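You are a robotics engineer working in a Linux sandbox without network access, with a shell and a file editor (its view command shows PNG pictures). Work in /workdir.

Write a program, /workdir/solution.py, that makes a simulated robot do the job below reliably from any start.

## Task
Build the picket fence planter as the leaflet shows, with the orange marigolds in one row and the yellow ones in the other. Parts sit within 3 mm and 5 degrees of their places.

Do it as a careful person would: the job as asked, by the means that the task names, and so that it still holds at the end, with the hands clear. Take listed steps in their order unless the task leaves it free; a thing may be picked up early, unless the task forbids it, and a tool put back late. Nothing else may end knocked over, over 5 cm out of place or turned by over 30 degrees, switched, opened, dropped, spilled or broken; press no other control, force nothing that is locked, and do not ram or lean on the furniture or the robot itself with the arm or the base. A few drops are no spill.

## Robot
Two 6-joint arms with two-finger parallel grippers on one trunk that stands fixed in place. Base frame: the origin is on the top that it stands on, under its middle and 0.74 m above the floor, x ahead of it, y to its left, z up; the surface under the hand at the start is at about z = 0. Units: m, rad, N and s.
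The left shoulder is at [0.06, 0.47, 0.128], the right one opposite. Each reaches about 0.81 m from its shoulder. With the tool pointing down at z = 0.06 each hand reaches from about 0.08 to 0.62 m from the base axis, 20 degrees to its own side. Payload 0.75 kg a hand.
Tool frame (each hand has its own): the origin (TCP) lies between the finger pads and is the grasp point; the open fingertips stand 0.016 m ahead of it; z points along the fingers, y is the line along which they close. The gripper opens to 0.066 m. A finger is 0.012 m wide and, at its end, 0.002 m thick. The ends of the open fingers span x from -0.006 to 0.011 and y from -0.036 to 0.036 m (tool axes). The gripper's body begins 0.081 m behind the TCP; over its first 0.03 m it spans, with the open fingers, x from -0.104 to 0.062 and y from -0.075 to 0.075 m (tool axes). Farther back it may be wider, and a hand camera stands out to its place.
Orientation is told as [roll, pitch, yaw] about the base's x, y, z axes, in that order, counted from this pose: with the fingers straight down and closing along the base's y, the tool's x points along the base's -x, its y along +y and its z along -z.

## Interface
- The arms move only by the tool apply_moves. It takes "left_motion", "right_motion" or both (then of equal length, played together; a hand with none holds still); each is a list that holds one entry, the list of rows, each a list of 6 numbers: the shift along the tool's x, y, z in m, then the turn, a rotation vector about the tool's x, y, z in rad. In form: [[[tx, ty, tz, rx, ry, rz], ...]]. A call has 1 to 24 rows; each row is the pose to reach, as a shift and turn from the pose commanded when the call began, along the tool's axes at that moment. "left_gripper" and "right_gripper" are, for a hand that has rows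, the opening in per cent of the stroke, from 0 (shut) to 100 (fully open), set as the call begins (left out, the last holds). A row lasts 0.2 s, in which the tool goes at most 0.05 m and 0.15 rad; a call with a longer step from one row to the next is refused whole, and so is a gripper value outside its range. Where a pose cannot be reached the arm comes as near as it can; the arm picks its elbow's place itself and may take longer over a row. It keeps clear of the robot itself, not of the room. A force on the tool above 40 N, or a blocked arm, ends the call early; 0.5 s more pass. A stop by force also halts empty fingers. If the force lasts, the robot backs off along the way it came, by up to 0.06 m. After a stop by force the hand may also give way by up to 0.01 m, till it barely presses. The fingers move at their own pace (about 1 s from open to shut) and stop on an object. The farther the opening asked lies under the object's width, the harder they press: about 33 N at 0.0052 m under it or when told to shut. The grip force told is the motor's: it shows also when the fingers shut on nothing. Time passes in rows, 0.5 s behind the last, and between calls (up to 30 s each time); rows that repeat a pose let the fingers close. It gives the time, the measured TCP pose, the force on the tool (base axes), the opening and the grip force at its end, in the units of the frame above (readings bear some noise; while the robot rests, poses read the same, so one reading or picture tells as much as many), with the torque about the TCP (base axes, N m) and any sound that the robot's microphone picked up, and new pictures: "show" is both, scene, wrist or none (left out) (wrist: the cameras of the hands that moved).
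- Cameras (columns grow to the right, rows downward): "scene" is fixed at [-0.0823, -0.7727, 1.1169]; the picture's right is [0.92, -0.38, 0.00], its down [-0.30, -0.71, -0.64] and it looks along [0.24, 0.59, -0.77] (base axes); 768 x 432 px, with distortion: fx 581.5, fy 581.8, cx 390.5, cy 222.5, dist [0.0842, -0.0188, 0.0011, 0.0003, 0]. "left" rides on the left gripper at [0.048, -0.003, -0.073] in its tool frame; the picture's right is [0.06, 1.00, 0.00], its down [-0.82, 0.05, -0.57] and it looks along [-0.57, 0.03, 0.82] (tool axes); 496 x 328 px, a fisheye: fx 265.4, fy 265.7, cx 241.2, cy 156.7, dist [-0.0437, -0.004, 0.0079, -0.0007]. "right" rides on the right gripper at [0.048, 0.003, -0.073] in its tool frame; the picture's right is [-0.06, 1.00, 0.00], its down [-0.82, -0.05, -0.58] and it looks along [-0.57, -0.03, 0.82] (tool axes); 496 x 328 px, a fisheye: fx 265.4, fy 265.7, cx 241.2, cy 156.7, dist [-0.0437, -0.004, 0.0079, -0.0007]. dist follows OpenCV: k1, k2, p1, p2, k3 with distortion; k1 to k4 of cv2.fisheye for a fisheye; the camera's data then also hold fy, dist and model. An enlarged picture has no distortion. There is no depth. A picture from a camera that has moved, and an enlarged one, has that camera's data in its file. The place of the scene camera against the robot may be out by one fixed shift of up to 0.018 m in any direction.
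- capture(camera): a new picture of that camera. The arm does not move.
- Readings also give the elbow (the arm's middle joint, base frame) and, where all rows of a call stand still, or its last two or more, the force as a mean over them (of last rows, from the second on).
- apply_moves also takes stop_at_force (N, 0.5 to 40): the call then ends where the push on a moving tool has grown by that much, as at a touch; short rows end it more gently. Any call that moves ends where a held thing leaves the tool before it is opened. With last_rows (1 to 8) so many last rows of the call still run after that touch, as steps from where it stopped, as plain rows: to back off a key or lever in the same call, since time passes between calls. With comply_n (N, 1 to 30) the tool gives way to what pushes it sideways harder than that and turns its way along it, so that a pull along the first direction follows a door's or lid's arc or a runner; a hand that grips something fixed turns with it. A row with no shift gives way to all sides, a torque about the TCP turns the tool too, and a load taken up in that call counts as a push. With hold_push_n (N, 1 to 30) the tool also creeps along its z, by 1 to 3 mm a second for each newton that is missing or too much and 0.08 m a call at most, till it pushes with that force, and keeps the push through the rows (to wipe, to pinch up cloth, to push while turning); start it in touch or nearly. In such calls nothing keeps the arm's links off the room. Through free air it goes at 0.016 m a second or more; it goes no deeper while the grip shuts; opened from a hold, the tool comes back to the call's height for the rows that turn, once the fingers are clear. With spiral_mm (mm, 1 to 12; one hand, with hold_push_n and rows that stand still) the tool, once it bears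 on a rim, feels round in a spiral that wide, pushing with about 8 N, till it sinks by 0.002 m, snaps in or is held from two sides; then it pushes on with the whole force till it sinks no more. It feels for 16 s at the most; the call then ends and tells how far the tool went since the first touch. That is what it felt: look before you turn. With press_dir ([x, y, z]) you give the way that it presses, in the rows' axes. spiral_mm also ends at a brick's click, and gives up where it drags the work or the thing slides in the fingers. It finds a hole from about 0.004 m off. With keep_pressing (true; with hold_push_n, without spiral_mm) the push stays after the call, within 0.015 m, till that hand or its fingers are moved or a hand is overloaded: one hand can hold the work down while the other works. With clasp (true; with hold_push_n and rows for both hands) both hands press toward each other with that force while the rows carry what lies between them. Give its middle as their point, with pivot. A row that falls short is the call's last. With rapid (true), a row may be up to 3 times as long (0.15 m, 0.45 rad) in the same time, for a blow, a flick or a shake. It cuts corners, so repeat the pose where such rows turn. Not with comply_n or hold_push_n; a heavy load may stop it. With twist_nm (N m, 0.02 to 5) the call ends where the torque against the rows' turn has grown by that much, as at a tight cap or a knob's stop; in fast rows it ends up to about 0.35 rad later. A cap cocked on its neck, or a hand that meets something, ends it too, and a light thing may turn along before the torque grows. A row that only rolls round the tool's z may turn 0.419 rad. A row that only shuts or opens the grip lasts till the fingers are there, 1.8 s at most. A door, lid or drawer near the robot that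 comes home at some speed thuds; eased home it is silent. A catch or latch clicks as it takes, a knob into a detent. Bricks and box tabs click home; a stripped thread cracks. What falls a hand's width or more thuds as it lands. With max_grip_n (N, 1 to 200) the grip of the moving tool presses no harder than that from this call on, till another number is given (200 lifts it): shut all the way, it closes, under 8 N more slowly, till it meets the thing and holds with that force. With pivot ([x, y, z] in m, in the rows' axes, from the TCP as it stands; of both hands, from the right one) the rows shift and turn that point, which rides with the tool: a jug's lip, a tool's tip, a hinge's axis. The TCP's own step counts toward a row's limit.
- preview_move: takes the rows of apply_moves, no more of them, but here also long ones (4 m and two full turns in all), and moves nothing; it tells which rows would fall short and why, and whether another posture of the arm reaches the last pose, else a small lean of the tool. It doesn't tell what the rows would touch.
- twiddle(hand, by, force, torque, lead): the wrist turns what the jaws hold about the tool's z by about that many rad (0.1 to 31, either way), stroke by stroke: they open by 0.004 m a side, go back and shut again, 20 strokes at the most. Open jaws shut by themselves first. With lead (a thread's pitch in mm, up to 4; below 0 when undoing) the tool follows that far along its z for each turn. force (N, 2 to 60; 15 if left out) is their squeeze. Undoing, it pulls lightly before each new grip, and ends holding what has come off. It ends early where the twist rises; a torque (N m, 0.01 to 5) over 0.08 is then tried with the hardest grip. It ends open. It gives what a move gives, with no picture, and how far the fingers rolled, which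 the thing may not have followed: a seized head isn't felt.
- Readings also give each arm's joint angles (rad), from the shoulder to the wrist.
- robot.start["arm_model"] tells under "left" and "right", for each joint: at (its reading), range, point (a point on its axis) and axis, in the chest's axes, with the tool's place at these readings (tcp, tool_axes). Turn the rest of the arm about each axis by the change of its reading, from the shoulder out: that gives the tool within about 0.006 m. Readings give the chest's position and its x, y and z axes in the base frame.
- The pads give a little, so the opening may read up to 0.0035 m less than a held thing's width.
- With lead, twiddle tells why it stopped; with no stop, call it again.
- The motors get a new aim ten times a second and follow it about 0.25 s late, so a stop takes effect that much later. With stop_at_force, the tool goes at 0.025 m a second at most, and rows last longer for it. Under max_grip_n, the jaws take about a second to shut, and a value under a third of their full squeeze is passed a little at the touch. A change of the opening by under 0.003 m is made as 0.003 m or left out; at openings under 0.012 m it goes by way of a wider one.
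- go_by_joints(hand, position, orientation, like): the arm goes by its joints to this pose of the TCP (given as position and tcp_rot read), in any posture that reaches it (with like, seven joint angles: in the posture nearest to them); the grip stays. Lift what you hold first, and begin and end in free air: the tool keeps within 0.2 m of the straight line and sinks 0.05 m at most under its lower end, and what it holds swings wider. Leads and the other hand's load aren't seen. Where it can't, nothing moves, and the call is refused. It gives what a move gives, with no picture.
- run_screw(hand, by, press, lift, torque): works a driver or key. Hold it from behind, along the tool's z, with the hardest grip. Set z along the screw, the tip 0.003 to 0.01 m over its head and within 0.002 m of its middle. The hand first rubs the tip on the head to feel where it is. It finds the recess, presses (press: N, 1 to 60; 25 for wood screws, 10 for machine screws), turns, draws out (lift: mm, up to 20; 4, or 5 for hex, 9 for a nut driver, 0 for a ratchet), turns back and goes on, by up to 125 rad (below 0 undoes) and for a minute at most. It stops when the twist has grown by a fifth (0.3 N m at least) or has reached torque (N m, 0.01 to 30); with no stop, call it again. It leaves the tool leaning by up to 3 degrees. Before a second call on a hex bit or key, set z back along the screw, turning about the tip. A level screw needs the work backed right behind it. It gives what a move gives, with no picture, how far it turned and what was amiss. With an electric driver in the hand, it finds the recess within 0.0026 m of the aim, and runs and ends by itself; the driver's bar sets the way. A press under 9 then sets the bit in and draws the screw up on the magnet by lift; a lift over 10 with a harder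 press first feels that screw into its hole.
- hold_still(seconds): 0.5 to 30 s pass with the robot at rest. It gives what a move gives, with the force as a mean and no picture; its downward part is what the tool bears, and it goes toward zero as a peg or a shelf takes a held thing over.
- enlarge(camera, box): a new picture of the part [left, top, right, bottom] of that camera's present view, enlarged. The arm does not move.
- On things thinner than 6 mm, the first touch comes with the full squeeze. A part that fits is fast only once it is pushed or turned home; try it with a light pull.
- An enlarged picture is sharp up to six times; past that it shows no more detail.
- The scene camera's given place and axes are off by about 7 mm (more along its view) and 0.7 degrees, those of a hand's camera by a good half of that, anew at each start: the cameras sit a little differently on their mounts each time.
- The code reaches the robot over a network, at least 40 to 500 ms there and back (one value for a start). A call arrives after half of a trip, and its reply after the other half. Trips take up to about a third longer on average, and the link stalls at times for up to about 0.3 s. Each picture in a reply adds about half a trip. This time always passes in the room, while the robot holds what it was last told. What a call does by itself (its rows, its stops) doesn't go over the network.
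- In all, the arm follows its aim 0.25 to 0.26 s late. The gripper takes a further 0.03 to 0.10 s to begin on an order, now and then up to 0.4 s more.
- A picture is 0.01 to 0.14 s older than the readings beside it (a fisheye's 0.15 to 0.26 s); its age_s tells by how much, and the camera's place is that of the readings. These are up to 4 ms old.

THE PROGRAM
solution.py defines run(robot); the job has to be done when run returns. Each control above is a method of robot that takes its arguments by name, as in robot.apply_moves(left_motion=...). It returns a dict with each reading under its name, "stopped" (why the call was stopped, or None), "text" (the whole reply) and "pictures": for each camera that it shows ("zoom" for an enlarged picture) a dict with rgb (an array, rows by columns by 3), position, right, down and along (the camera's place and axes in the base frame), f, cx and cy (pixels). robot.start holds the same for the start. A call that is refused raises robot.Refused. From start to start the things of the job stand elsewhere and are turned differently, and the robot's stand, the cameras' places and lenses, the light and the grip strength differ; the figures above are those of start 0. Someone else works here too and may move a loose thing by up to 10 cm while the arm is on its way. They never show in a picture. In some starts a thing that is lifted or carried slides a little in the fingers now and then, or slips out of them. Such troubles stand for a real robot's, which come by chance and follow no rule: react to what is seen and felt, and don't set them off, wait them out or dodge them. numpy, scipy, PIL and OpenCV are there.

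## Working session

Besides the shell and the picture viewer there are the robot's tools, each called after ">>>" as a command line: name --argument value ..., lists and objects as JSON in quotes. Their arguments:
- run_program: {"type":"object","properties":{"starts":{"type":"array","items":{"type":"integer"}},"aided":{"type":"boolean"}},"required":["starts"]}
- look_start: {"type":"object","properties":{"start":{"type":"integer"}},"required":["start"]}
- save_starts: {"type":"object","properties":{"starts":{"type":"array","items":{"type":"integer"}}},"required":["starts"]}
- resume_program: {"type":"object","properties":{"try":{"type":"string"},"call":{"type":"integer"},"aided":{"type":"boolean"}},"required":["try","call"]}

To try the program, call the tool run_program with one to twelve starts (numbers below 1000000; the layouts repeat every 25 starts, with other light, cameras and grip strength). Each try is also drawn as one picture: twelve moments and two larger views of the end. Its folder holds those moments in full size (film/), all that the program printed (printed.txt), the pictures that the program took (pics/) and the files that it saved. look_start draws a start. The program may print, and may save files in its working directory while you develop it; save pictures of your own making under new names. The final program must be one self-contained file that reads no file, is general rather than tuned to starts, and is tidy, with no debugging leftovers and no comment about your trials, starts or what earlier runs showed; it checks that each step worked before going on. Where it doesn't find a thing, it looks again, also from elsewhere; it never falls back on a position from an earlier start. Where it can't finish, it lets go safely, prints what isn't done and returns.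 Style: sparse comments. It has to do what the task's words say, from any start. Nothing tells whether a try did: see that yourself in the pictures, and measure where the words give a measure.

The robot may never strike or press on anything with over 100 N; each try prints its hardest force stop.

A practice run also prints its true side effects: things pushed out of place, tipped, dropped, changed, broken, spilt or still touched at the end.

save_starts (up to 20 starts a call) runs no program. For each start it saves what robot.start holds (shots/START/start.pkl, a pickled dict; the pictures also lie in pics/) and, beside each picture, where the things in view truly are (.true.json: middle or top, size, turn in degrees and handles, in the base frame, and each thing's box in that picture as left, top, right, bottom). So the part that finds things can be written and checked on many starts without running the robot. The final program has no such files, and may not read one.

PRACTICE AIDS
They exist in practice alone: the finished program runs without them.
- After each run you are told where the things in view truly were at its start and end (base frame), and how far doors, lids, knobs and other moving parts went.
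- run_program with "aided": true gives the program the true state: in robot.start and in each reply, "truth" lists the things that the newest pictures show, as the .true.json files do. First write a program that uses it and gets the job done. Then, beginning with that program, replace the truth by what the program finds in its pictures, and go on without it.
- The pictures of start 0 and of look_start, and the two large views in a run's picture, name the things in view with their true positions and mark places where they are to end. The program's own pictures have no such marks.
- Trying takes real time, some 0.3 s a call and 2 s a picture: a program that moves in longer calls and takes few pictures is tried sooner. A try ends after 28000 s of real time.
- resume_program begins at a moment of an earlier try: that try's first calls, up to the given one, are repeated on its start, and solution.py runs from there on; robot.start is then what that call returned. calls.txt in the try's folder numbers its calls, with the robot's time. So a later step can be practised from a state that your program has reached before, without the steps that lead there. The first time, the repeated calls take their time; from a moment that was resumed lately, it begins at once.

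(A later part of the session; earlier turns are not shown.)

View /workdir/runs/039_start170/film.png

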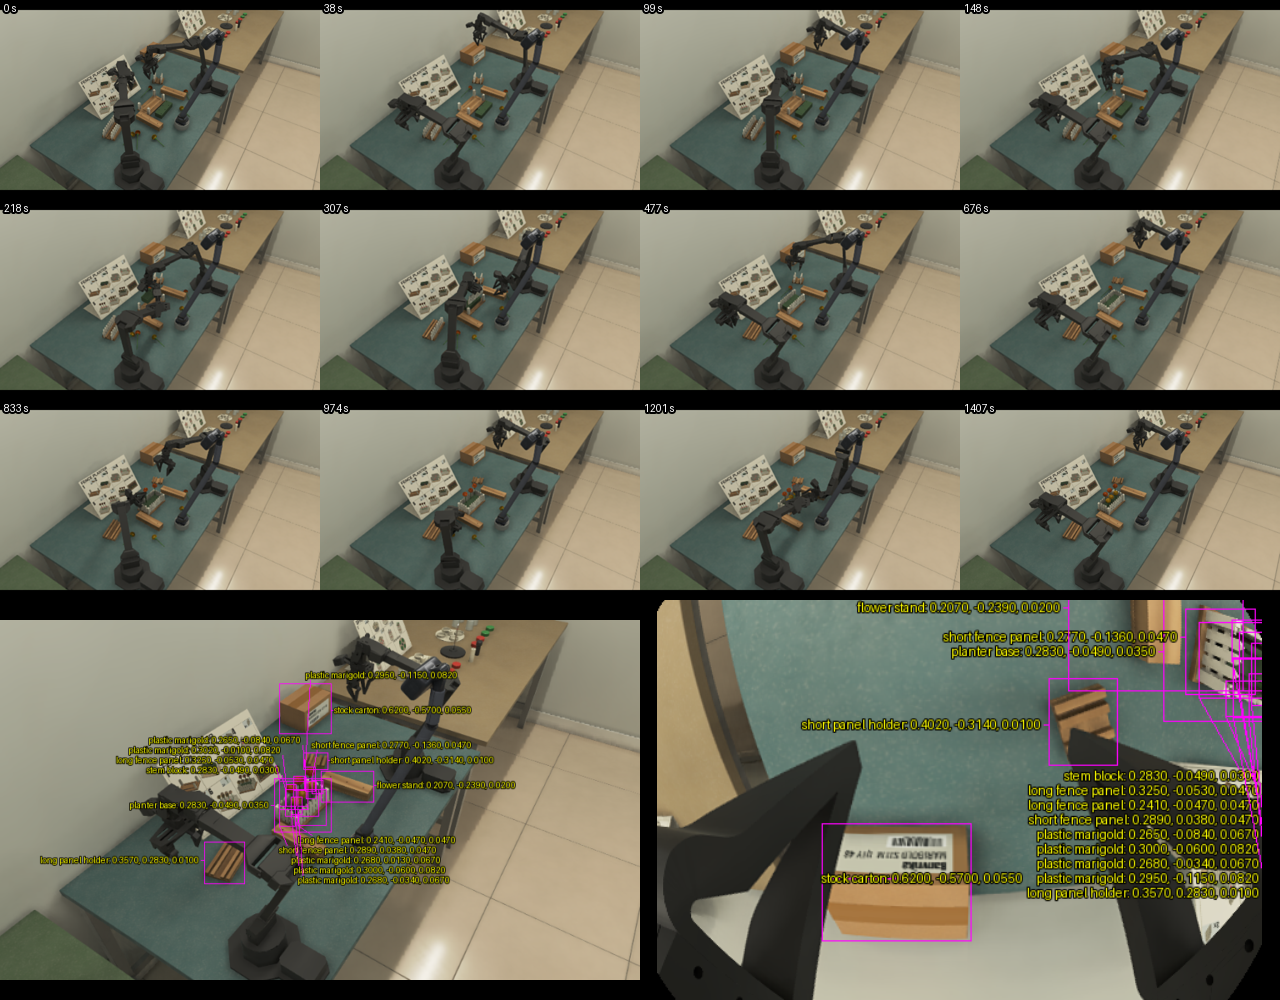

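```bash
cd /workdir; cat mk.sh; ls src dev old; grep -n "def \|^class " solution.py | sed -n 1,200p
```

```text
#!/bin/sh
# mk.sh final | mk.sh <mode>
cd /workdir
if [ "$1" = final ]; then cat src/*.py > solution.py; else (cat src/*.py dev/hooks.py; echo "MODE='$1'"; [ -n "$2" ] && cat $2) > solution.py; fi
python -c "import ast;ast.parse(open('/workdir/solution.py').read())" && wc -l solution.py
dev:
_resume.py
aa.py
an4.py
cal.pkl
cal1.py
cal2.py
cal3.py
cal4.py
cams.pkl
cov.py
ctl.py
e1.py
e2.py
e3.py
e4.py
e5.py
ed.py
explib.py
feas.py
fing.py
fing2.py
fit1.py
fv.py
geo.py
geofit.py
hooks.py
lay.py
lib.py
m33.py
m39.py
mkx.py
mont.py
nf.py
nf2.py
nz.py
peek.py
prof.py
prof2.py
pv.py
rf.py
rs.py
rt.py
rt2.py
sag.py
sq.py
st.py
stop_short.py
sv1.py
sv2.py
t1.py
t40.py
t64.py
t84.py
tab.py
tf.py
tf2.py
tj.py
x1.py
x2.py
x3.py
x9.py

old:
a_geom.py
b_vision.py
solution_033.py
solution_039.py
src1
src10
src2
src3
src4
src5
src6
src7
src8
src9

src:
a_geom.py
b_vision.py
c_parts.py
d_arm.py
e_scene.py
f_motion.py
g_plan.py
h_job.py
26:def vec(*values):
30:def unit(v):
34:def cross(a, b):
38:def rot(v):
42:def rotvec(R):
46:def pose(p=(0, 0, 0), R=None):
54:def flat(x, y, yaw, z=0.0):
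58:def yaw_of(T):
62:def heading(yaw):
66:def circle(count):
70:def inv(T):
74:def place(T, points):
78:def twist(x):
82:def untwist(T):
86:def adjoint(T):
93:def shifted(T, by):
97:def backed(T, by):
101:def blend(A, B, s):
105:def swing(a, b):
111:def frame(z, x):
117:class Chain:
121:    def __init__(self, model, chest):
132:    def links(self, q):
140:    def overhang(self, q):
143:    def forward(self, q):
146:    def jacobian(self, q):
153:    def inverse(self, T):
168:class Shape:
171:    def __init__(self, solids, holes=()):
185:    def segments(self):
193:    def skin(self, step):
203:    def features(self):
208:    def edges(self):
224:    def outline(self, eye):
230:    def likeness(self, view, line, inward, rough):
233:    def distance(self, points):
237:    def hides(self, eye, points, grow):
246:def slab(x, y, z):
252:def stack(*layers):
256:def mirrored(solids, x=(1, -1), y=(1, -1)):
260:def turned(profile):
276:class View:
279:    def __init__(self, picture, cast=(0, 0)):
292:    def bend(self, a):
296:    def project(self, P):
302:    def rays(self, pixels):
311:    def inside(self, pixels, margin=3):
315:    def chroma(self):
322:    def mask(self, colour):
327:    def table_colour(self):
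334:    def blobs(self, colour, thinnest):
339:def sample(image, pixels):
344:def in_sight(sight, points):
354:def edge_frames(sight, shape, T):
369:def edge_peaks(shape, view, pixels, normal, rough, reach):
384:def measure_edges(sights, shape, T, reach):
395:def search_edges(sights, shape, T, spread, reach):
415:def fit_edges(sights, shape, guess, spread, reach=6 * MM, pivot=pose()):
451:class Stalk(Shape):
458:    def __init__(self, colour, length, flatten=1.0):
474:    def outline(self, eye):
487:    def likeness(self, view, line, inward, rough):
494:class Fingertips(Shape):
498:    def __init__(self, gap):
503:    def outline(self, eye):
507:def finger_solids(gap_mm):
522:def fingers_shape(gap_mm):
527:def hand_shape(gap_mm):
532:def hand_skin(gap_mm):
539:def top_grips(spots, gaps):
546:def side_grips(x, z, gaps):
552:def box_rests(hull):
556:def flower_kind(colour, length):
559:    def grip(at, lean, roll, gaps, cost):
576:def panel_kind(name, pickets, half):
588:def holder_kind(name, half):
594:def base_kind():
595:    def column(x, y, inset_x, inset_y):
608:def box_kind(name, colour, x, y, z, holes=(), grips=()):
632:class Trouble(Exception):
636:class Arm:
644:    def __init__(self, call, start, name):
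659:    def read(self, reply):
668:    def calibrate(self, errors):
675:    def tool(self, q):
679:    def pose(self):
682:    def limbs(self, q):
690:    def bodies(self):
693:    def ease(self, q):
699:    def solve(self, T, ease=0.06):
703:    def play(self, postures, **options):
714:    def follow(self, corners, pace=1.0, rest=0):
728:    def travel(self, route):
736:    def realign(self):
743:    def steer(self, T, free=True):
759:    def presses(self):
762:    def miss(self, T, points):
765:    def settle(self, T, points=(FINGERTIP * EZ,), within=1.0 * MM, tries=6, free=True):
771:    def glide(self, T, step=12 * MM, start=None, free=True):
777:    def approach(self, T):
783:    def withdraw(self, T):
787:    def relax(self):
790:    def jaws(self, opening, force=200):
794:    def holds(self, grip):
797:    def picture(self, points=None):
817:class Spot:
820:    def __init__(self, T):
824:class Thing:
827:    def __init__(self, kind, parent=None, local=None):
832:    def known(self):
836:    def pose(self):
839:    def put(self, T, parent=None):
843:    def forget(self):
848:    def reluctance(self, arm, grip):
852:    def points(self, step=12 * MM):
855:    def features(self):
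859:def level(T):
863:def stalk_pose(shape, heart, axis):
867:class Scene:
870:    def __init__(self, robot):
884:    def call(self, control, **arguments):
894:    def other(self, arm):
897:    def look(self, arm, points=None):
901:    def blockers(self, skip):
904:    def white_things(self):
907:    def sight(self, look, skip, camera=None):
912:    def mark(self, look, thing, fit):
919:    def adjust(self, rounds=1):
948:    def spot_block(self, look):
974:def nearest(T, turns, goal):
978:class Survey:
981:    def __init__(self, scene, looks, ignored=()):
987:    def clear_pixels(sight):
993:    def plan(self, colour, z):
1004:    def places(self, patches, yaws):
1024:    def fit(self, thing, *search):
1030:    def taken(self, thing):
1035:    def find(self, thing):
1051:    def attitudes(self, part):
1060:        def cells(middles, turns, points):
1078:    def find_fallen(self, part):
1095:    def hearts(self, colour):
1108:        def meet(index):
1124:    def thin_green(self):
1127:    def stem_axis(self, flower, heart):
1142:    def find_flowers(self, kind, least_share):
1156:def thin_green(view, width):
1171:class Room:
1174:    def __init__(self, scene, arm, skip=(), alone=False, coming=()):
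1184:    def around(self, points, berth=0.0, floor=0.0):
1199:    def hand(self, T, gap, floor=0.0):
1203:    def forearm(self, q):
1208:    def clearances(self, q):
1214:    def posture(self, q):
1217:    def route(self, goal, effort):
1223:        def length(a, b):
1226:        def roomy(q, berth):
1230:        def free(a, b, berth=22 * MM):
1258:def gaze(arm, eye, target, radius, roll, aside):
1264:def vantages(scene, arm, groups, skip, earlier, distance):
1305:def sits(part, seat):
1311:def head_offset(flower, seat):
1318:def cornered(flower, seat, nudged):
1324:def strain(room, stations, floor=0.0):
1340:class Planner:
1343:    def __init__(self, scene, kind, seats=(), coming=(), skip=()):
1348:    def recall(self, work, arm, grip, *more):
1354:    def try_seat(self, arm, grip, seat, local):
1367:    def placing(self, arm, grip):
1371:    def offers(self, arm, grip):
1379:    def meeting(self, arm, held, grip):
1395:    def hand_over(self, arm, held, more):
1406:    def onward(self, arm, grip, hand_overs):
1414:    def picks(self, part, arm):
1428:    def pick(self, parts):
1440:class Planting:
1445:    def __init__(self, scene):
1451:    def effort(self, hole, colour, planted):
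1463:    def choices(self, planted, layout):
1469:    def next(self):
1485:def nudges(scene, flower, seat):
1503:def clear_seats(scene, arm):
1526:class Observer:
1529:    def __init__(self, robot):
1532:    def reach(self, arm, q, effort=60):
1538:    def go(self, arm, q):
1542:    def park(self, arm):
1550:    def open(self, arm):
1554:    def view(self, arm, groups, skip, earlier, distance=0.24, zoom=True):
1561:    def views(self, arm, thing, count, distance):
1567:    def overview(self, arm, stray):
1579:    def find_fingers(self, arm):
1593:    def landmark(self, look, thing, slack=1.0):
1607:    def calibrate(self):
1636:    def find(self, thing, survey):
1643:    def take_stock(self, looks):
1657:    def search(self):
1679:    def refit(self, part, sights, spread, pivot, tries=8, sag=0.0):
1684:        def merit(fit):
1701:    def locate(self, part, looks):
```

```bash
cd /workdir; tail -60 runs/039_start177/calls.txt | cut -c1-160; ls runs/039_start177/pics | tail -30
```

```text
764 1356.0 s enlarge
765 1357.4 s apply_moves
766 1357.5 s enlarge
767 1359.1 s apply_moves
768 1359.3 s enlarge
769 1360.3 s apply_moves
770 1360.5 s enlarge
771 1362.0 s apply_moves
772 1362.2 s enlarge
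773 1363.5 s apply_moves
774 1364.8 s apply_moves
775 1365.8 s apply_moves
776 1367.2 s apply_moves
777 1368.2 s apply_moves
778 1369.3 s apply_moves
779 1372.0 s apply_moves
780 1372.2 s enlarge
781 1378.2 s apply_moves
782 1379.3 s apply_moves
783 1379.5 s enlarge
784 1385.8 s apply_moves
785 1389.2 s apply_moves
786 1389.3 s enlarge
787 1391.0 s apply_moves
788 1392.1 s apply_moves
789 1393.2 s apply_moves
790 1394.3 s apply_moves
791 1395.2 s apply_moves
792 1396.0 s apply_moves
793 1396.2 s enlarge
794 1397.5 s apply_moves
795 1397.6 s enlarge
796 1399.2 s apply_moves
797 1399.4 s enlarge
798 1400.4 s apply_moves
799 1400.6 s enlarge
800 1401.6 s apply_moves
801 1401.8 s enlarge
802 1403.0 s apply_moves
803 1403.2 s enlarge
804 1404.2 s apply_moves
805 1404.4 s enlarge
806 1405.4 s apply_moves
807 1405.6 s enlarge
808 1407.0 s apply_moves
809 1408.3 s apply_moves
810 1409.4 s apply_moves
811 1410.5 s apply_moves
812 1411.6 s apply_moves
813 1412.7 s apply_moves
814 1416.9 s apply_moves
815 1417.1 s enlarge
816 1422.8 s apply_moves
817 1423.0 s enlarge
818 1425.6 s apply_moves
819 1425.8 s enlarge
820 1429.2 s apply_moves
821 1429.4 s enlarge
822 1436.0 s apply_moves
823 1437.0 s apply_moves
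838_zoom.json
838_zoom.png
841_zoom.json
841_zoom.png
844_zoom.json
844_zoom.png
851_zoom.json
851_zoom.png
853_zoom.json
853_zoom.png
855_zoom.json
855_zoom.png
857_zoom.json
857_zoom.png
859_zoom.json
859_zoom.png
861_zoom.json
861_zoom.png
863_zoom.json
863_zoom.png
865_zoom.json
865_zoom.png
873_zoom.json
873_zoom.png
875_zoom.json
875_zoom.png
877_zoom.json
877_zoom.png
879_zoom.json
879_zoom.png
```

```bash
cd /workdir; sed -n 1,24p solution.py; sed -n 1300,1340p solution.py; sed -n 1438,1525p solution.py
```

```text
"""Builds the picket fence planter with two arms, guided by the hand cameras."""
import itertools
from collections import namedtuple
from functools import cache, cached_property

import cv2
import numpy as np
from scipy import ndimage
from scipy.spatial import ConvexHull
from scipy.spatial.transform import Rotation

PI = np.pi
MM = 0.001
DEG = PI / 180
EX, EY, EZ = np.eye(3)
DOWN = np.diag([-1.0, 1.0, -1.0])
PIXEL_ORIGIN = 0.5
norm = np.linalg.norm
Fit = namedtuple("Fit", "pose info share count")
Sight = namedtuple("Sight", "view camera blockers")
rng = np.random.default_rng(0)


# ---------------------------------------------------------------- geometry
BACK_OFF = 50 * MM
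HAND_OVER = 2.5
JAW_PLAY, JAW_STEP = 3 * MM, 3.2 * MM


def sits(part, seat):
    off = nearest(inv(seat.parent.pose @ seat.local) @ part.pose, part.kind.turns, pose())
    mouth = part.kind.hull.feet + seat.entry * EZ
    return norm(place(off, mouth) - mouth, axis=1).max() < 3 * MM and off[2, 2] > np.cos(5.5 * DEG)


def head_offset(flower, seat):
    """How far the head leans off its hole: the mean of what its place and the stem's slope tell."""
    relative = inv(seat.parent.pose @ seat.local) @ flower.pose
    head, foot = place(relative, np.outer((flower.kind.shape.heart, BLOCK_TOP / 2), EZ))
    return (head - foot / 2)[:2]


def cornered(flower, seat, nudged):
    """A tall flower that leans into a corner of its square hole stands too far from its place."""
    offset = np.abs(head_offset(flower, seat))
    return offset.min() > (3 if flower in nudged else 1.7) * MM and norm(offset) > 5.3 * MM


def strain(room, stations, floor=0.0):
    """The cost of passing through stations, each a tool pose and an opening; infinite if barred."""
    arm, postures, space = room.arm, [], FAR
    for T, _ in stations:
        postures.append(arm.solve(T))
        if postures[-1] is None or np.abs(postures[-1] - postures[0]).max() > 1.2:
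            return np.inf
    for T, gap in stations:
        space = min(space, room.hand(T, gap, floor))
        if space < 0.8 * MM:
            return np.inf
    if any(room.forearm(q) < 6 * MM for q in postures):
        return np.inf
    return 4 * max(0.3 - min(map(arm.ease, postures)), 0) + 2 * max(1 - space / (4.5 * MM), 0)


class Planner:


class Planting:
    """Chooses the rows and the order of the holes so that no flower bars the way for a later one."""
    KINDS = (ORANGE, YELLOW)
    LAYOUTS = [frozenset((hole, (hole // 3 + swap) % 2) for hole in range(6)) for swap in (0, 1)]

    def __init__(self, scene):
        stops = [(BLOCK_TOP - depth * MM, cost) for depth, cost in ((28, 0), (20, 0.2), (15, 0.7), (11, 1.6))]
        self.scene, self.planned_at = scene, pose()
        self.seats = [Seat(scene.block, pose(hole - BLOCK_TOP * EZ), BLOCK_TOP, BLOCK_TOP + 48 * MM, stops) for hole in HOLES]

    @cache
    def effort(self, hole, colour, planted):
        scene, kind = self.scene, self.KINDS[colour]
        coming = [(self.KINDS[c].hull, scene.block.pose @ self.seats[h].local) for h, c in planted]
        planner = Planner(scene, kind, [self.seats[hole]], coming, scene.flowers)
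        costs = []
        for arm in scene.arms:
            costs.append(9.0)
            for grip in sorted(kind.grips, key=lambda g: g.cost):
                if grip.pose[2, 2] < 0 and grip.cost + 0.5 < costs[-1]:
                    costs[-1] = min(costs[-1], grip.cost + planner.placing(arm, grip).cost)
        return min(costs) + 0.3 * min(max(costs), 4)

    def choices(self, planted, layout):
        """The flowers that may come next, each with the least effort to finish after it."""
        wanted = layout - planted
        return [(self.effort(*step, planted) + min(self.choices(planted | {step}, layout), default=[0])[0], step)
                for step in wanted if step[1] == min(colour for _, colour in wanted)]

    def next(self):
        """The kind of flower that is due and its holes; None when all are in."""
        if norm(place(self.scene.block.pose, HOLES) - place(self.planned_at, HOLES), axis=1).max() > 15 * MM:
            self.planned_at = self.scene.block.pose
            self.effort.cache_clear()
        standing = {(hole, self.KINDS[1] is flower.kind) for hole, seat in enumerate(self.seats)
                    for flower in self.scene.flowers if flower.known and sits(flower, seat)}
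        most = max(len(layout & standing) for layout in self.LAYOUTS)
        choices = sorted(choice for layout in self.LAYOUTS if len(layout & standing) == most
                         for choice in self.choices(layout & standing, layout))
        if not choices:
            return None
        holes = {hole for effort, (hole, _) in choices if effort < choices[0][0] + 0.6}
        return self.KINDS[choices[0][1][1]], [self.seats[hole] for hole in sorted(holes)]


def nudges(scene, flower, seat):
    """Poses in which one closing finger moves a flower's head from a corner to the middle of a side."""
    heart, offset = place(flower.pose, flower.kind.shape.heart * EZ), head_offset(flower, seat)
    for arm, axis in itertools.product(scene.arms, (0, 1)):
        room, along = Room(scene, arm, [flower], True), -np.sign(offset[axis]) * seat.parent.pose[:3, axis]
        lean = np.interp(abs(offset[axis]) / MM, (0, 3.2, 4.2), (0, 3.2, 5.6)) * MM
        travel = lean + np.interp(abs(offset[1 - axis]) / MM, (3, 4.5), (0, -1.2)) * MM
        for aside, tilt, slant, roll in itertools.product((0, 0.2, -0.2, 0.4, -0.4), np.arange(-72, 73, 12) * DEG,
                                                          (0, 0.25, -0.25), HALF_TURNS):
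            way = rot(EZ * aside) @ along
            R = rot(way * tilt) @ frame(-EZ, cross(EZ, way)) @ rot(EX * slant)
            T = pose(heart + travel * along + JAW_PLAY * way, R) @ roll @ pose((5 * MM - FINGERTIP) * EZ)
            cost = strain(room, [(backed(T, by), STROKE) for by in (0, 20 * MM, BACK_OFF)] + [(T, 38 * MM)])
            if cost < np.inf:
                cost += 5 * aside ** 2 + abs(slant) + 0.2 * tilt ** 2 + (lean < 3.5 * MM)
                yield Nudge(cost, arm, flower, T, way, travel)


def clear_seats(scene, arm):
    """Free places on the table where the arm can lay its load down; the roomiest first."""
    kind, held, room = arm.load.kind, inv(arm.load.local), Room(scene, arm, alone=True)
    rest = min(kind.rests, key=lambda T: min((T @ turn @ held)[2, 2] for turn in kind.turns))
    spots = [(arm.chain.shoulder * (1, 1, 0) + out * heading(-arm.side * yaw * DEG), -arm.side * yaw * DEG)
             for out in (0.36, 0.4, 0.32, 0.44, 0.28, 0.48) for yaw in range(-10, 100, 8)]
    site = (scene.base.pose if scene.base.known else scene.base.last)[:3, 3]
    for berth, turn in itertools.product((50, 35, 20), (0, 0.8, -0.8, 1.6, -1.6)):
        for spot, yaw in spots:
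            T = flat(*spot[:2], yaw + turn)
            if (abs(spot[1]) < 0.5 and norm(spot - site) > 0.22
                    and room.around(place(T @ rest, kind.hull.skin(12 * MM)), berth * MM, -1) > 0):
                yield Seat(Spot(T), rest, 0, BACK_OFF, [(3 * MM, 0)])


# ---------------------------------------------------------------- the job

MOST_ATTEMPTS, MOST_NUDGES = 24, 10
OVERVIEW = [(0.30, 0.47, 0.30, 0, -10), (0.44, 0.40, 0.31, 0, 0), (0.42, 0.34, 0.32, 95, -10), (0.40, 0.20, 0.32, 10, 0),
            (0.35, 0.16, 0.33, 75, 10), (0.24, 0.18, 0.33, 40, 0), (0.18, 0.08, 0.30, 15, 0), (0.08, 0.18, 0.32, 10, -15),
            (0.16, 0.24, 0.33, 100, 0), (0.24, 0.38, 0.31, 60, -10)]
```

```bash
cd /workdir; sed -n 1526,2062p solution.py
```

```text
class Observer:
    """Moves the hands to look, and keeps the scene up to date."""

    def __init__(self, robot):
        self.scene, self.calibrated = Scene(robot), False

    def reach(self, arm, q, effort=60):
        route = None if q is None else Room(self.scene, arm).route(q, effort)
        if route:
            arm.travel(route)
        return bool(route)

    def go(self, arm, q):
        if not self.reach(arm, q, 1000):
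            raise Trouble(f"the {arm.name} arm finds no way")

    def park(self, arm):
        """Takes an arm to its own side, after the other one if that is in the way."""
        other = self.scene.other(arm)
        q, other_q = (a.solve(pose((0.3, a.side * 0.47, 0.28), DOWN)) for a in (arm, other))
        if np.abs(q - arm.q).max() > 0.1 and not self.reach(arm, q):
            self.reach(other, other_q, 300)
            self.go(arm, q)

    def open(self, arm):
        if arm.gap < STROKE - 3 * MM:
            arm.jaws(STROKE)

    def view(self, arm, groups, skip, earlier, distance=0.24, zoom=True):
        """Goes to a good place for it and looks at the groups of points."""
        self.open(arm)
        if not any(self.reach(arm, q) for q in itertools.islice(vantages(self.scene, arm, groups, skip, earlier, distance), 8)):
            raise Trouble(f"the {arm.name} arm finds no place to look from")
        return self.scene.look(arm, np.vstack(groups) if zoom else None)

    def views(self, arm, thing, count, distance):
        looks = []
        for _ in range(count):
            looks.append(self.view(arm, [thing.features()], [thing], looks, distance))
        return looks

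    def overview(self, arm, stray):
        looks = []
        for station in OVERVIEW:
            for attempt in range(6):
                x, y, z, yaw, pitch = station + rng.normal(size=5) * (0.025, 0.03, 0.015, 20, 6) * (stray or attempt > 0)
                q = arm.solve(pose((x, arm.side * y, z), rot(EZ * -arm.side * yaw * DEG) @ rot(EY * -pitch * DEG) @ DOWN))
                if q is not None and Room(self.scene, arm).posture(q) > 22 * MM and self.reach(arm, q):
                    looks.append(self.scene.look(arm))
                    break
        self.park(arm)
        return looks

    def find_fingers(self, arm):
        tips, fits = Fingertips(arm.gap), []
        for attempt in range(5):
            if attempt:
                self.reach(arm, arm.solve(pose((0.3, arm.side * 0.45, 0.26), rot(EZ * rng.uniform(-1.2, 1.2)) @ DOWN)))
            sight = Sight(arm.picture(place(arm.pose, tips.points * (1, 0.8, 1))), arm.eye, ())
            fits.append(fit_edges([sight], tips, pose(), (4 * MM, 0.004), 12 * MM))
            best = max(fits, key=lambda fit: fit.share)
            if best.share > 0.7 - 0.07 * attempt:
                arm.eye = inv(best.pose) @ arm.eye
                arm.calibrate(arm.errors)
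                return
        raise Trouble(f"the {arm.name} camera does not show the fingers")

    def landmark(self, look, thing, slack=1.0):
        """Finds a thing on the table in one picture; returns the camera's pose in the thing's frame."""
        scene, corners = self.scene, thing.kind.hull.corners
        sight = scene.sight(look, [thing])
        fit = fit_edges([sight], thing.kind.shape, thing.pose, slack * vec(3 * MM, 3 * MM, MM, 0.005, 0.005, 0.025), slack * 8 * MM)
        fit = fit_edges([sight], thing.kind.shape, fit.pose, (2 * MM, 0.01), 0)
        if fit.share < 0.42 or fit.count < 100:
            return None
        if slack == 1 and norm(place(fit.pose, corners) - place(thing.pose, corners), axis=1).max() > 1.2 * MM:
            thing.put(level(fit.pose))
        scene.mark(look, thing, fit)
        scene.adjust()
        return inv(fit.pose) @ sight.camera

    def calibrate(self):
        scene, looks = self.scene, []
        for arm in scene.arms:
            self.park(arm)
        stray, scene.marks = scene.leaflet.known, []
        scene.block.forget()
        for arm in scene.arms:
            self.find_fingers(arm)
        for arm in scene.arms:
            for look in self.overview(arm, stray):
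                scene.spot_block(look)
                looks.append(look)
        self.take_stock(looks)
        if not (scene.block.known and scene.base.known and scene.marks):
            raise Trouble("the base or the stem block is not found")
        for arm, holder in zip(scene.arms, scene.holders):
            for thing, count, slack in ((scene.block, 3, 3), (scene.base, 3, 2), (holder, 2, 2)):
                earlier = []
                for _ in range(count * thing.known):
                    earlier.append(self.view(arm, [thing.points(25 * MM)], [thing], earlier))
                    if not (thing is scene.block and scene.spot_block(earlier[-1])):
                        self.landmark(earlier[-1], thing, slack)
            self.park(arm)
        agreed = [(mark.arm, mark.spot) for mark, trust in zip(scene.marks, scene.adjust()) if trust > 0.2]
        if not all((arm, thing.parent) in agreed for arm in scene.arms for thing in (scene.block, scene.base)):
            raise Trouble("the two cameras do not agree on where the base and the stem block are")
        self.take_stock(looks)
        self.calibrated = True

    def find(self, thing, survey):
        scene = self.scene
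        if thing not in scene.panels:
            survey.find(thing)
        if thing in scene.parts and not thing.known and thing.last is not None:
            Survey(scene, survey.looks, scene.white_things()).find_fallen(thing)

    def take_stock(self, looks):
        scene = self.scene
        survey = Survey(scene, looks)
        loose = [t for t in scene.things if not isinstance(t.parent, (Thing, Arm))]
        for thing in loose:
            thing.forget()
        for thing in loose:
            if thing not in scene.flowers:
                self.find(thing, survey)
            if not thing.known and thing not in scene.parts and thing.last is not None:
                thing.put(thing.last)
        for kind in (ORANGE, YELLOW):
            survey.find_flowers(kind, 0.15)

    def search(self):
        """Looks for what is lost: around where it was, and then all over the table."""
        scene = self.scene
        free = [arm for arm in scene.arms if not arm.load]
        for thing in scene.things:
            if thing.parent is None and thing.last is not None:
                middle = place(thing.last, thing.kind.hull.middle) * (1, 1, 0)
                area, looks = middle + 0.1 * circle(12) + 0.03 * EZ, []
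                arm = min(free, key=lambda a: norm(a.chain.shoulder - middle))
                self.park(scene.other(arm))
                for _ in range(4):
                    looks.append(self.view(arm, [area], [], looks, 0.3, zoom=False))
                if thing in scene.flowers:
                    Survey(scene, looks).find_flowers(thing.kind, 0.4)
                else:
                    self.find(thing, Survey(scene, looks))
        if not all(thing.known for thing in (scene.base, *scene.parts)) and len(free) == 2:
            for arm in free:
                self.park(arm)
                self.open(arm)
            self.take_stock([look for arm in free for look in self.overview(arm, True)])

    def refit(self, part, sights, spread, pivot, tries=8, sag=0.0):
        """The part's pose near where it is thought to be, or up to sag below that; else None."""
        guess, fits, back = part.pose, [], inv(part.pose @ pivot)
        shape = part.kind.shape.gripped if part.parent in self.scene.arms else part.kind.shape

        def merit(fit):
            return (fit.share - 0.012 * norm(untwist(back @ fit.pose @ pivot) / spread)) * fit.count ** 0.3

        for attempt in range(tries):
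            fits.append(fit_edges(sights, shape, guess, spread, 12 * MM, pivot))
            best = max(fits, key=merit)
            if attempt and best.share > 0.62:
                break
            guess = part.pose @ pivot @ twist(rng.normal(size=6) * spread * min(1 + attempt, 2.5)) @ inv(pivot)
            if sag and attempt % 3 == 1:
                guess = shifted(part.pose, -sag * (0.618 * (attempt // 3 + 1) % 1) * EZ)
        if part in self.scene.panels:
            fits += [fit_edges(sights, shape, best.pose @ pose(x * EX), spread, 0, pivot) for x in (PICKET_PITCH, -PICKET_PITCH)]
            best = max(fits, key=merit)
        latest = fit_edges(sights[-1:], shape, best.pose, (0.4 * MM, 0.004), 0)
        return best.pose if best.count > 50 and min(best.share, latest.share if latest.count > 30 else 1) > 0.38 else None

    def locate(self, part, looks):
        flower, upright = part in self.scene.flowers, part.pose[2, 2] > 0.999
        spread = vec(3 * MM, 3 * MM, MM, 0.02, 0.005, 0.02) if upright and not flower else np.repeat([3 * MM, 0.04], 3)
        T = self.refit(part, [self.scene.sight(look, [part]) for look in looks], spread, pose(part.kind.hull.middle))
        if T is None:
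            in_holder = part.parent in self.scene.holders
            (part.parent if in_holder and self.landmark(looks[-1], part.parent) is None else part).forget()
            raise Trouble(f"the {part.kind.name} is not where it was")
        if flower:
            T = pose(T[:3, 3], swing(part.pose[:3, 2], T[:3, 2]) @ part.pose[:3, :3])
        part.put(T, part.parent if isinstance(part.parent, Thing) else None)

    def watch(self, arm, parts, looks, move=True):
        """Adds a look at the parts and the base to looks, with the camera's pose in the base's frame."""
        scene, earlier = self.scene, [look for look, _ in looks]
        groups = [np.vstack([part.features() for part in parts]), scene.base.points(20 * MM)]
        for attempt in range(3):
            earlier.append(self.view(arm, groups, [*parts, scene.base], earlier, 0.26) if move or attempt
                           else scene.look(arm, np.vstack(groups)))
            anchor = self.landmark(earlier[-1], scene.base)
            if anchor is not None:
                looks.append((earlier[-1], anchor))
                return
        scene.base.forget()
        raise Trouble("the base is not where it was")

    def measure_load(self, holder, looks, slack=1.0):
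        """Refits a held part to looks, each given with the camera's pose in the base's frame, or None."""
        scene, part, sights = self.scene, holder.load, []
        for look, anchor in looks:
            sight = scene.sight(look, [part], None if anchor is None else scene.base.pose @ anchor)
            sights.append(sight._replace(camera=holder.pose @ inv(holder.tool(look.other_q)) @ sight.camera))
        spread = slack * vec(3 * MM, 1.5 * MM, 3 * MM, 0.02, 0.08, 0.02)
        T = self.refit(part, sights, spread, inv(part.local), int(24 * slack), slack * 25 * MM)
        if T is None:
            raise Trouble(f"the {part.kind.name} is not seen in the hand")
        part.put(T, holder)

    def check(self, watcher, placed, move=False):
        """Measures where parts, each given with its seat, have come to rest."""
        scene, looks = self.scene, []
        self.park(scene.other(watcher))
        self.watch(watcher, [part for part, _ in placed], looks, move)
        for _ in range(3):
            self.watch(watcher, [part for part, _ in placed], looks)
            unseen = []
            for part, seat in placed:
                sights = [scene.sight(look, [part], scene.base.pose @ anchor) for look, anchor in looks]
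                T = self.refit(part, sights, vec(0.7 * MM, 0.7 * MM, 6 * MM, 0.03, 0.03, 0.01), pose(20 * MM * EZ))
                if T is None:
                    unseen.append(part)
                else:
                    part.put(T, seat.parent)
            placed = [(part, seat) for part, seat in placed if part in unseen or not sits(part, seat)]
            if not placed:
                return
        for part in unseen:
            part.forget()
        raise Trouble(f"the {placed[0][0].kind.name} does not sit in its place")


class Builder(Observer):
    """Takes the parts and puts them in, step by step."""

    def __init__(self, robot):
        super().__init__(robot)
        base, home, slot = self.scene.base, [(-MM, 0)], (POST - PLATE, POST + 15 * MM)
        self.steps = [(BLOCK, [Seat(base, pose(PLATE * EZ), 3 * MM, POST + 10 * MM, home)]),
                      (LONG, [Seat(base, flat(0, y * MM, 0, PLATE), *slot, home) for y in (42, -42)]),
                      (SHORT, [Seat(base, flat(x * MM, 0, PI / 2, PLATE), *slot, home) for x in (87, -87)])]
        self.planting = Planting(self.scene)

    def close_on(self, arm, part, grip, turn):
        T = part.pose @ turn @ grip.pose
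        if abs(arm.gap - grip.opening) > 3 * MM:
            arm.jaws(grip.opening)
        arm.approach(T)
        arm.jaws(0, grip.force)
        if not arm.holds(grip):
            arm.jaws(grip.opening)
            raise Trouble(f"the fingers missed the {part.kind.name}")
        slide = untwist(inv(arm.pose) @ T) * (1, 0, 1, 0, 1, 0)
        part.put(arm.pose @ twist(slide) @ inv(grip.pose), arm)
        arm.load, arm.grip, arm.setbacks = part, grip, 0

    def let_go(self, arm):
        arm.relax()
        arm.jaws(arm.grip.loose)
        arm.load = None
        arm.withdraw(backed(arm.pose, BACK_OFF))

    def pick_up(self, pick, seats):
        scene, part = self.scene, pick.part
        self.park(scene.other(pick.arm))
        looks = self.views(pick.arm, part, 2, 0.2)
        self.locate(part, looks)
        if any(sits(part, seat) for seat in seats):
            return
        pick = Planner(scene, part.kind, seats, skip=[part]).pick([part])
        if pick is None:
            raise Trouble(f"there is no way to take the {part.kind.name}")
        arm = pick.arm
        part.tried.append((arm, pick.grip))
        self.park(scene.other(arm))
        self.go(arm, arm.solve(backed(part.pose @ pick.turn @ pick.grip.pose, BACK_OFF)))
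        self.locate(part, looks + [scene.look(arm, part.points())])
        lift = POST if part.parent in (scene.base, scene.block) else BACK_OFF
        self.close_on(arm, part, pick.grip, pick.turn)
        arm.withdraw(shifted(arm.pose, lift * EZ))

    def hand_over(self, giver, meeting):
        scene, part, taker = self.scene, giver.load, self.scene.other(giver)
        part.tried.append((taker, meeting.grip))
        self.park(taker)
        self.go(giver, meeting.q)
        giver.relax()
        looks = [(look, None) for look in self.views(taker, part, 2, 0.2)]
        self.measure_load(giver, looks)
        self.go(taker, taker.solve(backed(part.pose @ meeting.turn @ meeting.grip.pose, BACK_OFF)))
        self.measure_load(giver, looks + [(scene.look(taker, part.points()), None)], 0.4)
        self.close_on(taker, part, meeting.grip, meeting.turn)
        taker.haven = None
        self.let_go(giver)
        self.park(giver)

    def set_down(self, arm):
        scene, part = self.scene, arm.load
        self.park(scene.other(arm))
        for seat in itertools.islice(clear_seats(scene, arm), 60):
            placing = Planner(scene, part.kind, [seat]).placing(arm, arm.grip._replace(pose=inv(part.local)))
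            if placing.cost < 1.5:
                T = seat.parent.pose @ placing.local @ inv(part.local)
                if T[2, 2] < -0.6 and self.reach(arm, arm.solve(shifted(T, seat.hover * EZ))):
                    arm.glide(shifted(T, placing.stop * EZ), 8 * MM)
                    part.put(seat.parent.pose @ placing.local)
                    self.let_go(arm)
                    return
        raise Trouble(f"there is no place to lay the {part.kind.name} down")

    def insert(self, arm, placing):
        scene, part, seat, watcher, looks = self.scene, arm.load, placing.seat, self.scene.other(arm), []

        def above(height):
            return shifted(seat.parent.pose @ placing.local, height * EZ) @ inv(part.local)

        self.park(watcher)
        self.go(arm, arm.solve(above(seat.hover)))
        arm.settle(above(seat.hover), tries=2)
        for _ in range(2):
            self.watch(watcher, [part], looks)
        self.measure_load(arm, looks)
        arm.glide(above(seat.entry + 7 * MM), 10 * MM)
        self.watch(watcher, [part], looks, move=False)
        self.measure_load(arm, looks, 0.4)
        feet, height = place(part.local, part.kind.hull.feet), seat.entry + MM
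        arm.settle(above(height + 2 * MM), feet, 0.7 * MM, 12)
        arm.settle(above(height), feet, 0.7 * MM, 3)
        arm.settle(above(height), feet, 1.6 * MM, 4)
        while height > placing.stop:
            height = max(placing.stop, height - np.clip(seat.entry + 2 * MM - height, 3 * MM, 8 * MM))
            arm.steer(above(height), free=False)
            lag = arm.miss(above(height), feet)[:, 2].mean()
            at_mouth = height + lag > seat.entry - 5 * MM
            if lag > (7 if at_mouth else 11 if arm.presses else 25) * MM:
                arm.glide(above(seat.hover), start=above(height + lag), free=False)
                raise Trouble(f"the {part.kind.name} does not go in")
        for push in (0, 4, 10, 18):
            if arm.miss(above(height), feet)[:, 2].mean() > 2.5 * MM and not arm.presses:
                arm.steer(above(height - push * MM), free=False)
        part.put(seat.parent.pose @ placing.local, seat.parent)
        self.let_go(arm)
        scene.base.put(scene.base.pose)
        self.check(watcher, [(part, seat)])

    def deliver(self, arm, seats):
        part = arm.load
        planner, held = Planner(self.scene, part.kind, seats), arm.grip._replace(pose=inv(part.local))
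        best = planner.placing(arm, held)
        for more in range(2):
            if best.cost > (more + 1) * (HAND_OVER + 1):
                best = min(best, planner.hand_over(arm, held, more), key=lambda way: way.cost)
        if best.cost == np.inf:
            self.set_down(arm)
        elif isinstance(best, Meeting):
            self.hand_over(arm, best)
        else:
            self.insert(arm, best)

    def head_shift(self, nudge):
        """How far along the nudge's way the hand's camera finds the head from where it was."""
        scene, flower = self.scene, nudge.flower
        sight = scene.sight(scene.look(nudge.arm, flower.features()), [flower])
        spread, pivot = vec(MM, MM, MM, 0.02, 0.02, 1e-4), pose(BLOCK_TOP / 2 * EZ)
        fit = fit_edges([sight], flower.kind.shape, flower.pose, spread, 6 * MM, pivot)
        if fit.share < 0.35:
            raise Trouble(f"the {flower.kind.name} is not where it was")
        return nudge.way @ place(fit.pose - flower.pose, flower.kind.shape.heart * EZ)

    def nudge(self, nudge):
        """Closes the jaws step by step, till one finger has pushed the head far enough."""
        arm = nudge.arm
        self.park(self.scene.other(arm))
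        self.open(arm)
        self.go(arm, arm.solve(backed(nudge.pose, BACK_OFF)))
        arm.approach(shifted(nudge.pose, nudge.way * self.head_shift(nudge)))
        goal = self.head_shift(nudge) + nudge.travel
        for opening in np.arange(STROKE - 2 * JAW_STEP, 2 * Stalk.BALL[0], -JAW_STEP):
            arm.jaws(opening, FEATHER)
            if self.head_shift(nudge) > goal:
                break
        arm.jaws(STROKE)
        arm.withdraw(backed(arm.pose, BACK_OFF))

    def finish(self):
        """Rights the tall flowers that lean too far, and looks the planter over."""
        scene, placed, nudged = self.scene, list(self.placed().items()), set()
        tall = [(part, seat) for part, seat in placed if part.kind is ORANGE]
        watcher = min(scene.arms, key=lambda arm: norm(arm.chain.shoulder - scene.base.pose[:3, 3]))
        self.check(watcher, tall, move=True)
        for _ in range(MOST_NUDGES):
            options = [nudge for pair in tall if cornered(*pair, nudged) for nudge in nudges(scene, *pair)]
            if not options:
                break
            nudge = min(options, key=lambda n: n.cost)
            self.nudge(nudge)
            nudged.add(nudge.flower)
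            self.check(nudge.arm, tall, move=True)
        if any(cornered(*pair, nudged) for pair in tall):
            print("Not done: an orange marigold still leans in its hole")
        self.check(watcher, [pair for pair in placed if scene.block not in pair], move=True)

    def placed(self):
        """The parts that sit in their places, each with its seat."""
        steps = self.steps + [(kind, self.planting.seats) for kind in Planting.KINDS]
        return {part: seat for kind, seats in steps for seat in seats for part in self.scene.parts
                if part.kind is kind and part.known and seat.parent.known and sits(part, seat)}

    def loose(self, *kinds):
        placed = self.placed()
        return [part for kind in kinds for part in self.scene.parts if part.kind is kind and part.known and part not in placed]

    def due(self):
        """The kind of part that the leaflet asks for next and its seats; None when all is built."""
        for kind, seats in self.steps:
            empty = [seat for seat in seats
                     if not any(part.kind is kind and part.known and sits(part, seat) for part in self.scene.parts)]
            if empty:
                return kind, empty
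        return self.planting.next()

    def in_the_way(self):
        """Flowers that lie where the planter will stand, or that it would shut in."""
        scene = self.scene
        coming = [(shape, scene.base.pose) for shape in (FENCE, BLOOMS)]
        for flower in self.loose(ORANGE, YELLOW):
            planner = Planner(scene, flower.kind, coming=coming)
            if (FENCE.distance(place(inv(scene.base.pose), flower.points(3 * MM))).min() < 3 * MM
                    or not any(pick.cost < 2 for arm in scene.arms for pick in planner.picks(flower, arm))
                    and norm(flower.points().mean(axis=0) - scene.base.pose[:3, 3]) < 0.2):
                yield flower

    def move_aside(self, flowers):
        """Lays the first of the flowers that can be taken on a free part of the table."""
        for flower in flowers:
            pick = Planner(self.scene, flower.kind).pick([flower])
            if pick:
                self.pick_up(pick, ())
                self.set_down(flower.parent)
                return True
        return False

    def advance(self):
        """Does the next piece of work; tells whether there was any."""
        scene = self.scene
        if not (scene.base.known and scene.block.known):
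            raise Trouble("the base or the stem block is not found")
        for part, seat in self.placed().items():
            if part.parent not in scene.arms:
                part.put(part.pose, seat.parent)
        if self.due() is None:
            self.finish()
            return False
        kind, seats = self.due()
        holder = next((arm for arm in scene.arms if arm.load), None)
        if holder and holder.load.kind is kind and holder.setbacks % 5 < 4:
            self.deliver(holder, seats)
        elif holder:
            self.set_down(holder)
        elif not (kind is BLOCK and self.move_aside(self.in_the_way())):
            self.fetch(kind, seats)
        return True

    def fetch(self, kind, seats):
        parts = self.loose(kind)
        if not parts:
            raise Trouble(f"no {kind.name} is found")
        pick = Planner(self.scene, kind, seats, skip=parts).pick(parts)
        if pick:
            self.pick_up(pick, seats)
        elif not self.move_aside(flower for flower in self.loose(ORANGE, YELLOW) for part in parts
                                 if kind.hull.distance(place(inv(part.pose), flower.points())).min() < 40 * MM):
            parts[0].forget()
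            raise Trouble(f"there is no way to take the {kind.name}")

    def recover(self):
        """Brings the hands into free air, finds out what they still hold and looks for what is lost."""
        scene = self.scene
        for arm in scene.arms:
            if arm.load and arm.load.parent is not arm:
                self.let_go(arm)
            elif arm.load:
                arm.setbacks += 1
                arm.jaws(0, arm.grip.force)
                if not arm.holds(arm.grip) and arm.gap < 2 * MM:
                    arm.load.forget()
                    arm.load = None
        for arm in sorted(scene.arms, key=lambda a: (a.load is not None, a.adrift)):
            haven, arm.haven = arm.haven, None
            if haven is not None and norm(haven[:3, 3] - arm.pose[:3, 3]) > 8 * MM:
                arm.glide(haven, free=False)
            if arm.adrift or scene.other(arm).adrift:
                self.park(arm)
            if arm.adrift:
                arm.realign()
        if not self.calibrated:
            self.calibrate()
        if not all(thing.known for thing in (scene.base, *scene.parts)):
            self.search()

    def build(self):
        """Works on till the planter stands, or till one part has taken too many attempts."""
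        attempts, most_placed, troubled = 0, 0, True
        while attempts < MOST_ATTEMPTS:
            try:
                if troubled:
                    self.recover()
                troubled = False
                if not self.advance():
                    return True
            except Trouble as trouble:
                print("Setback:", trouble)
                troubled = True
            attempts += 1
            if len(self.placed()) > most_placed:
                attempts, most_placed = 0, len(self.placed())
        return False

    def leave(self):
        for work, arm in itertools.product((self.set_down, self.park), self.scene.arms):
            try:
                if arm.load or work == self.park:
                    work(arm)
            except Trouble as trouble:
                print("Not done:", trouble)


def run(robot):
    builder = Builder(robot)
    if not builder.build():
        missing = [part.kind.name for part in builder.scene.parts if part not in builder.placed()]
        print("Not done:", "still to be put in: " + ", ".join(missing) if missing else "the last look over the planter")
    builder.leave()
```

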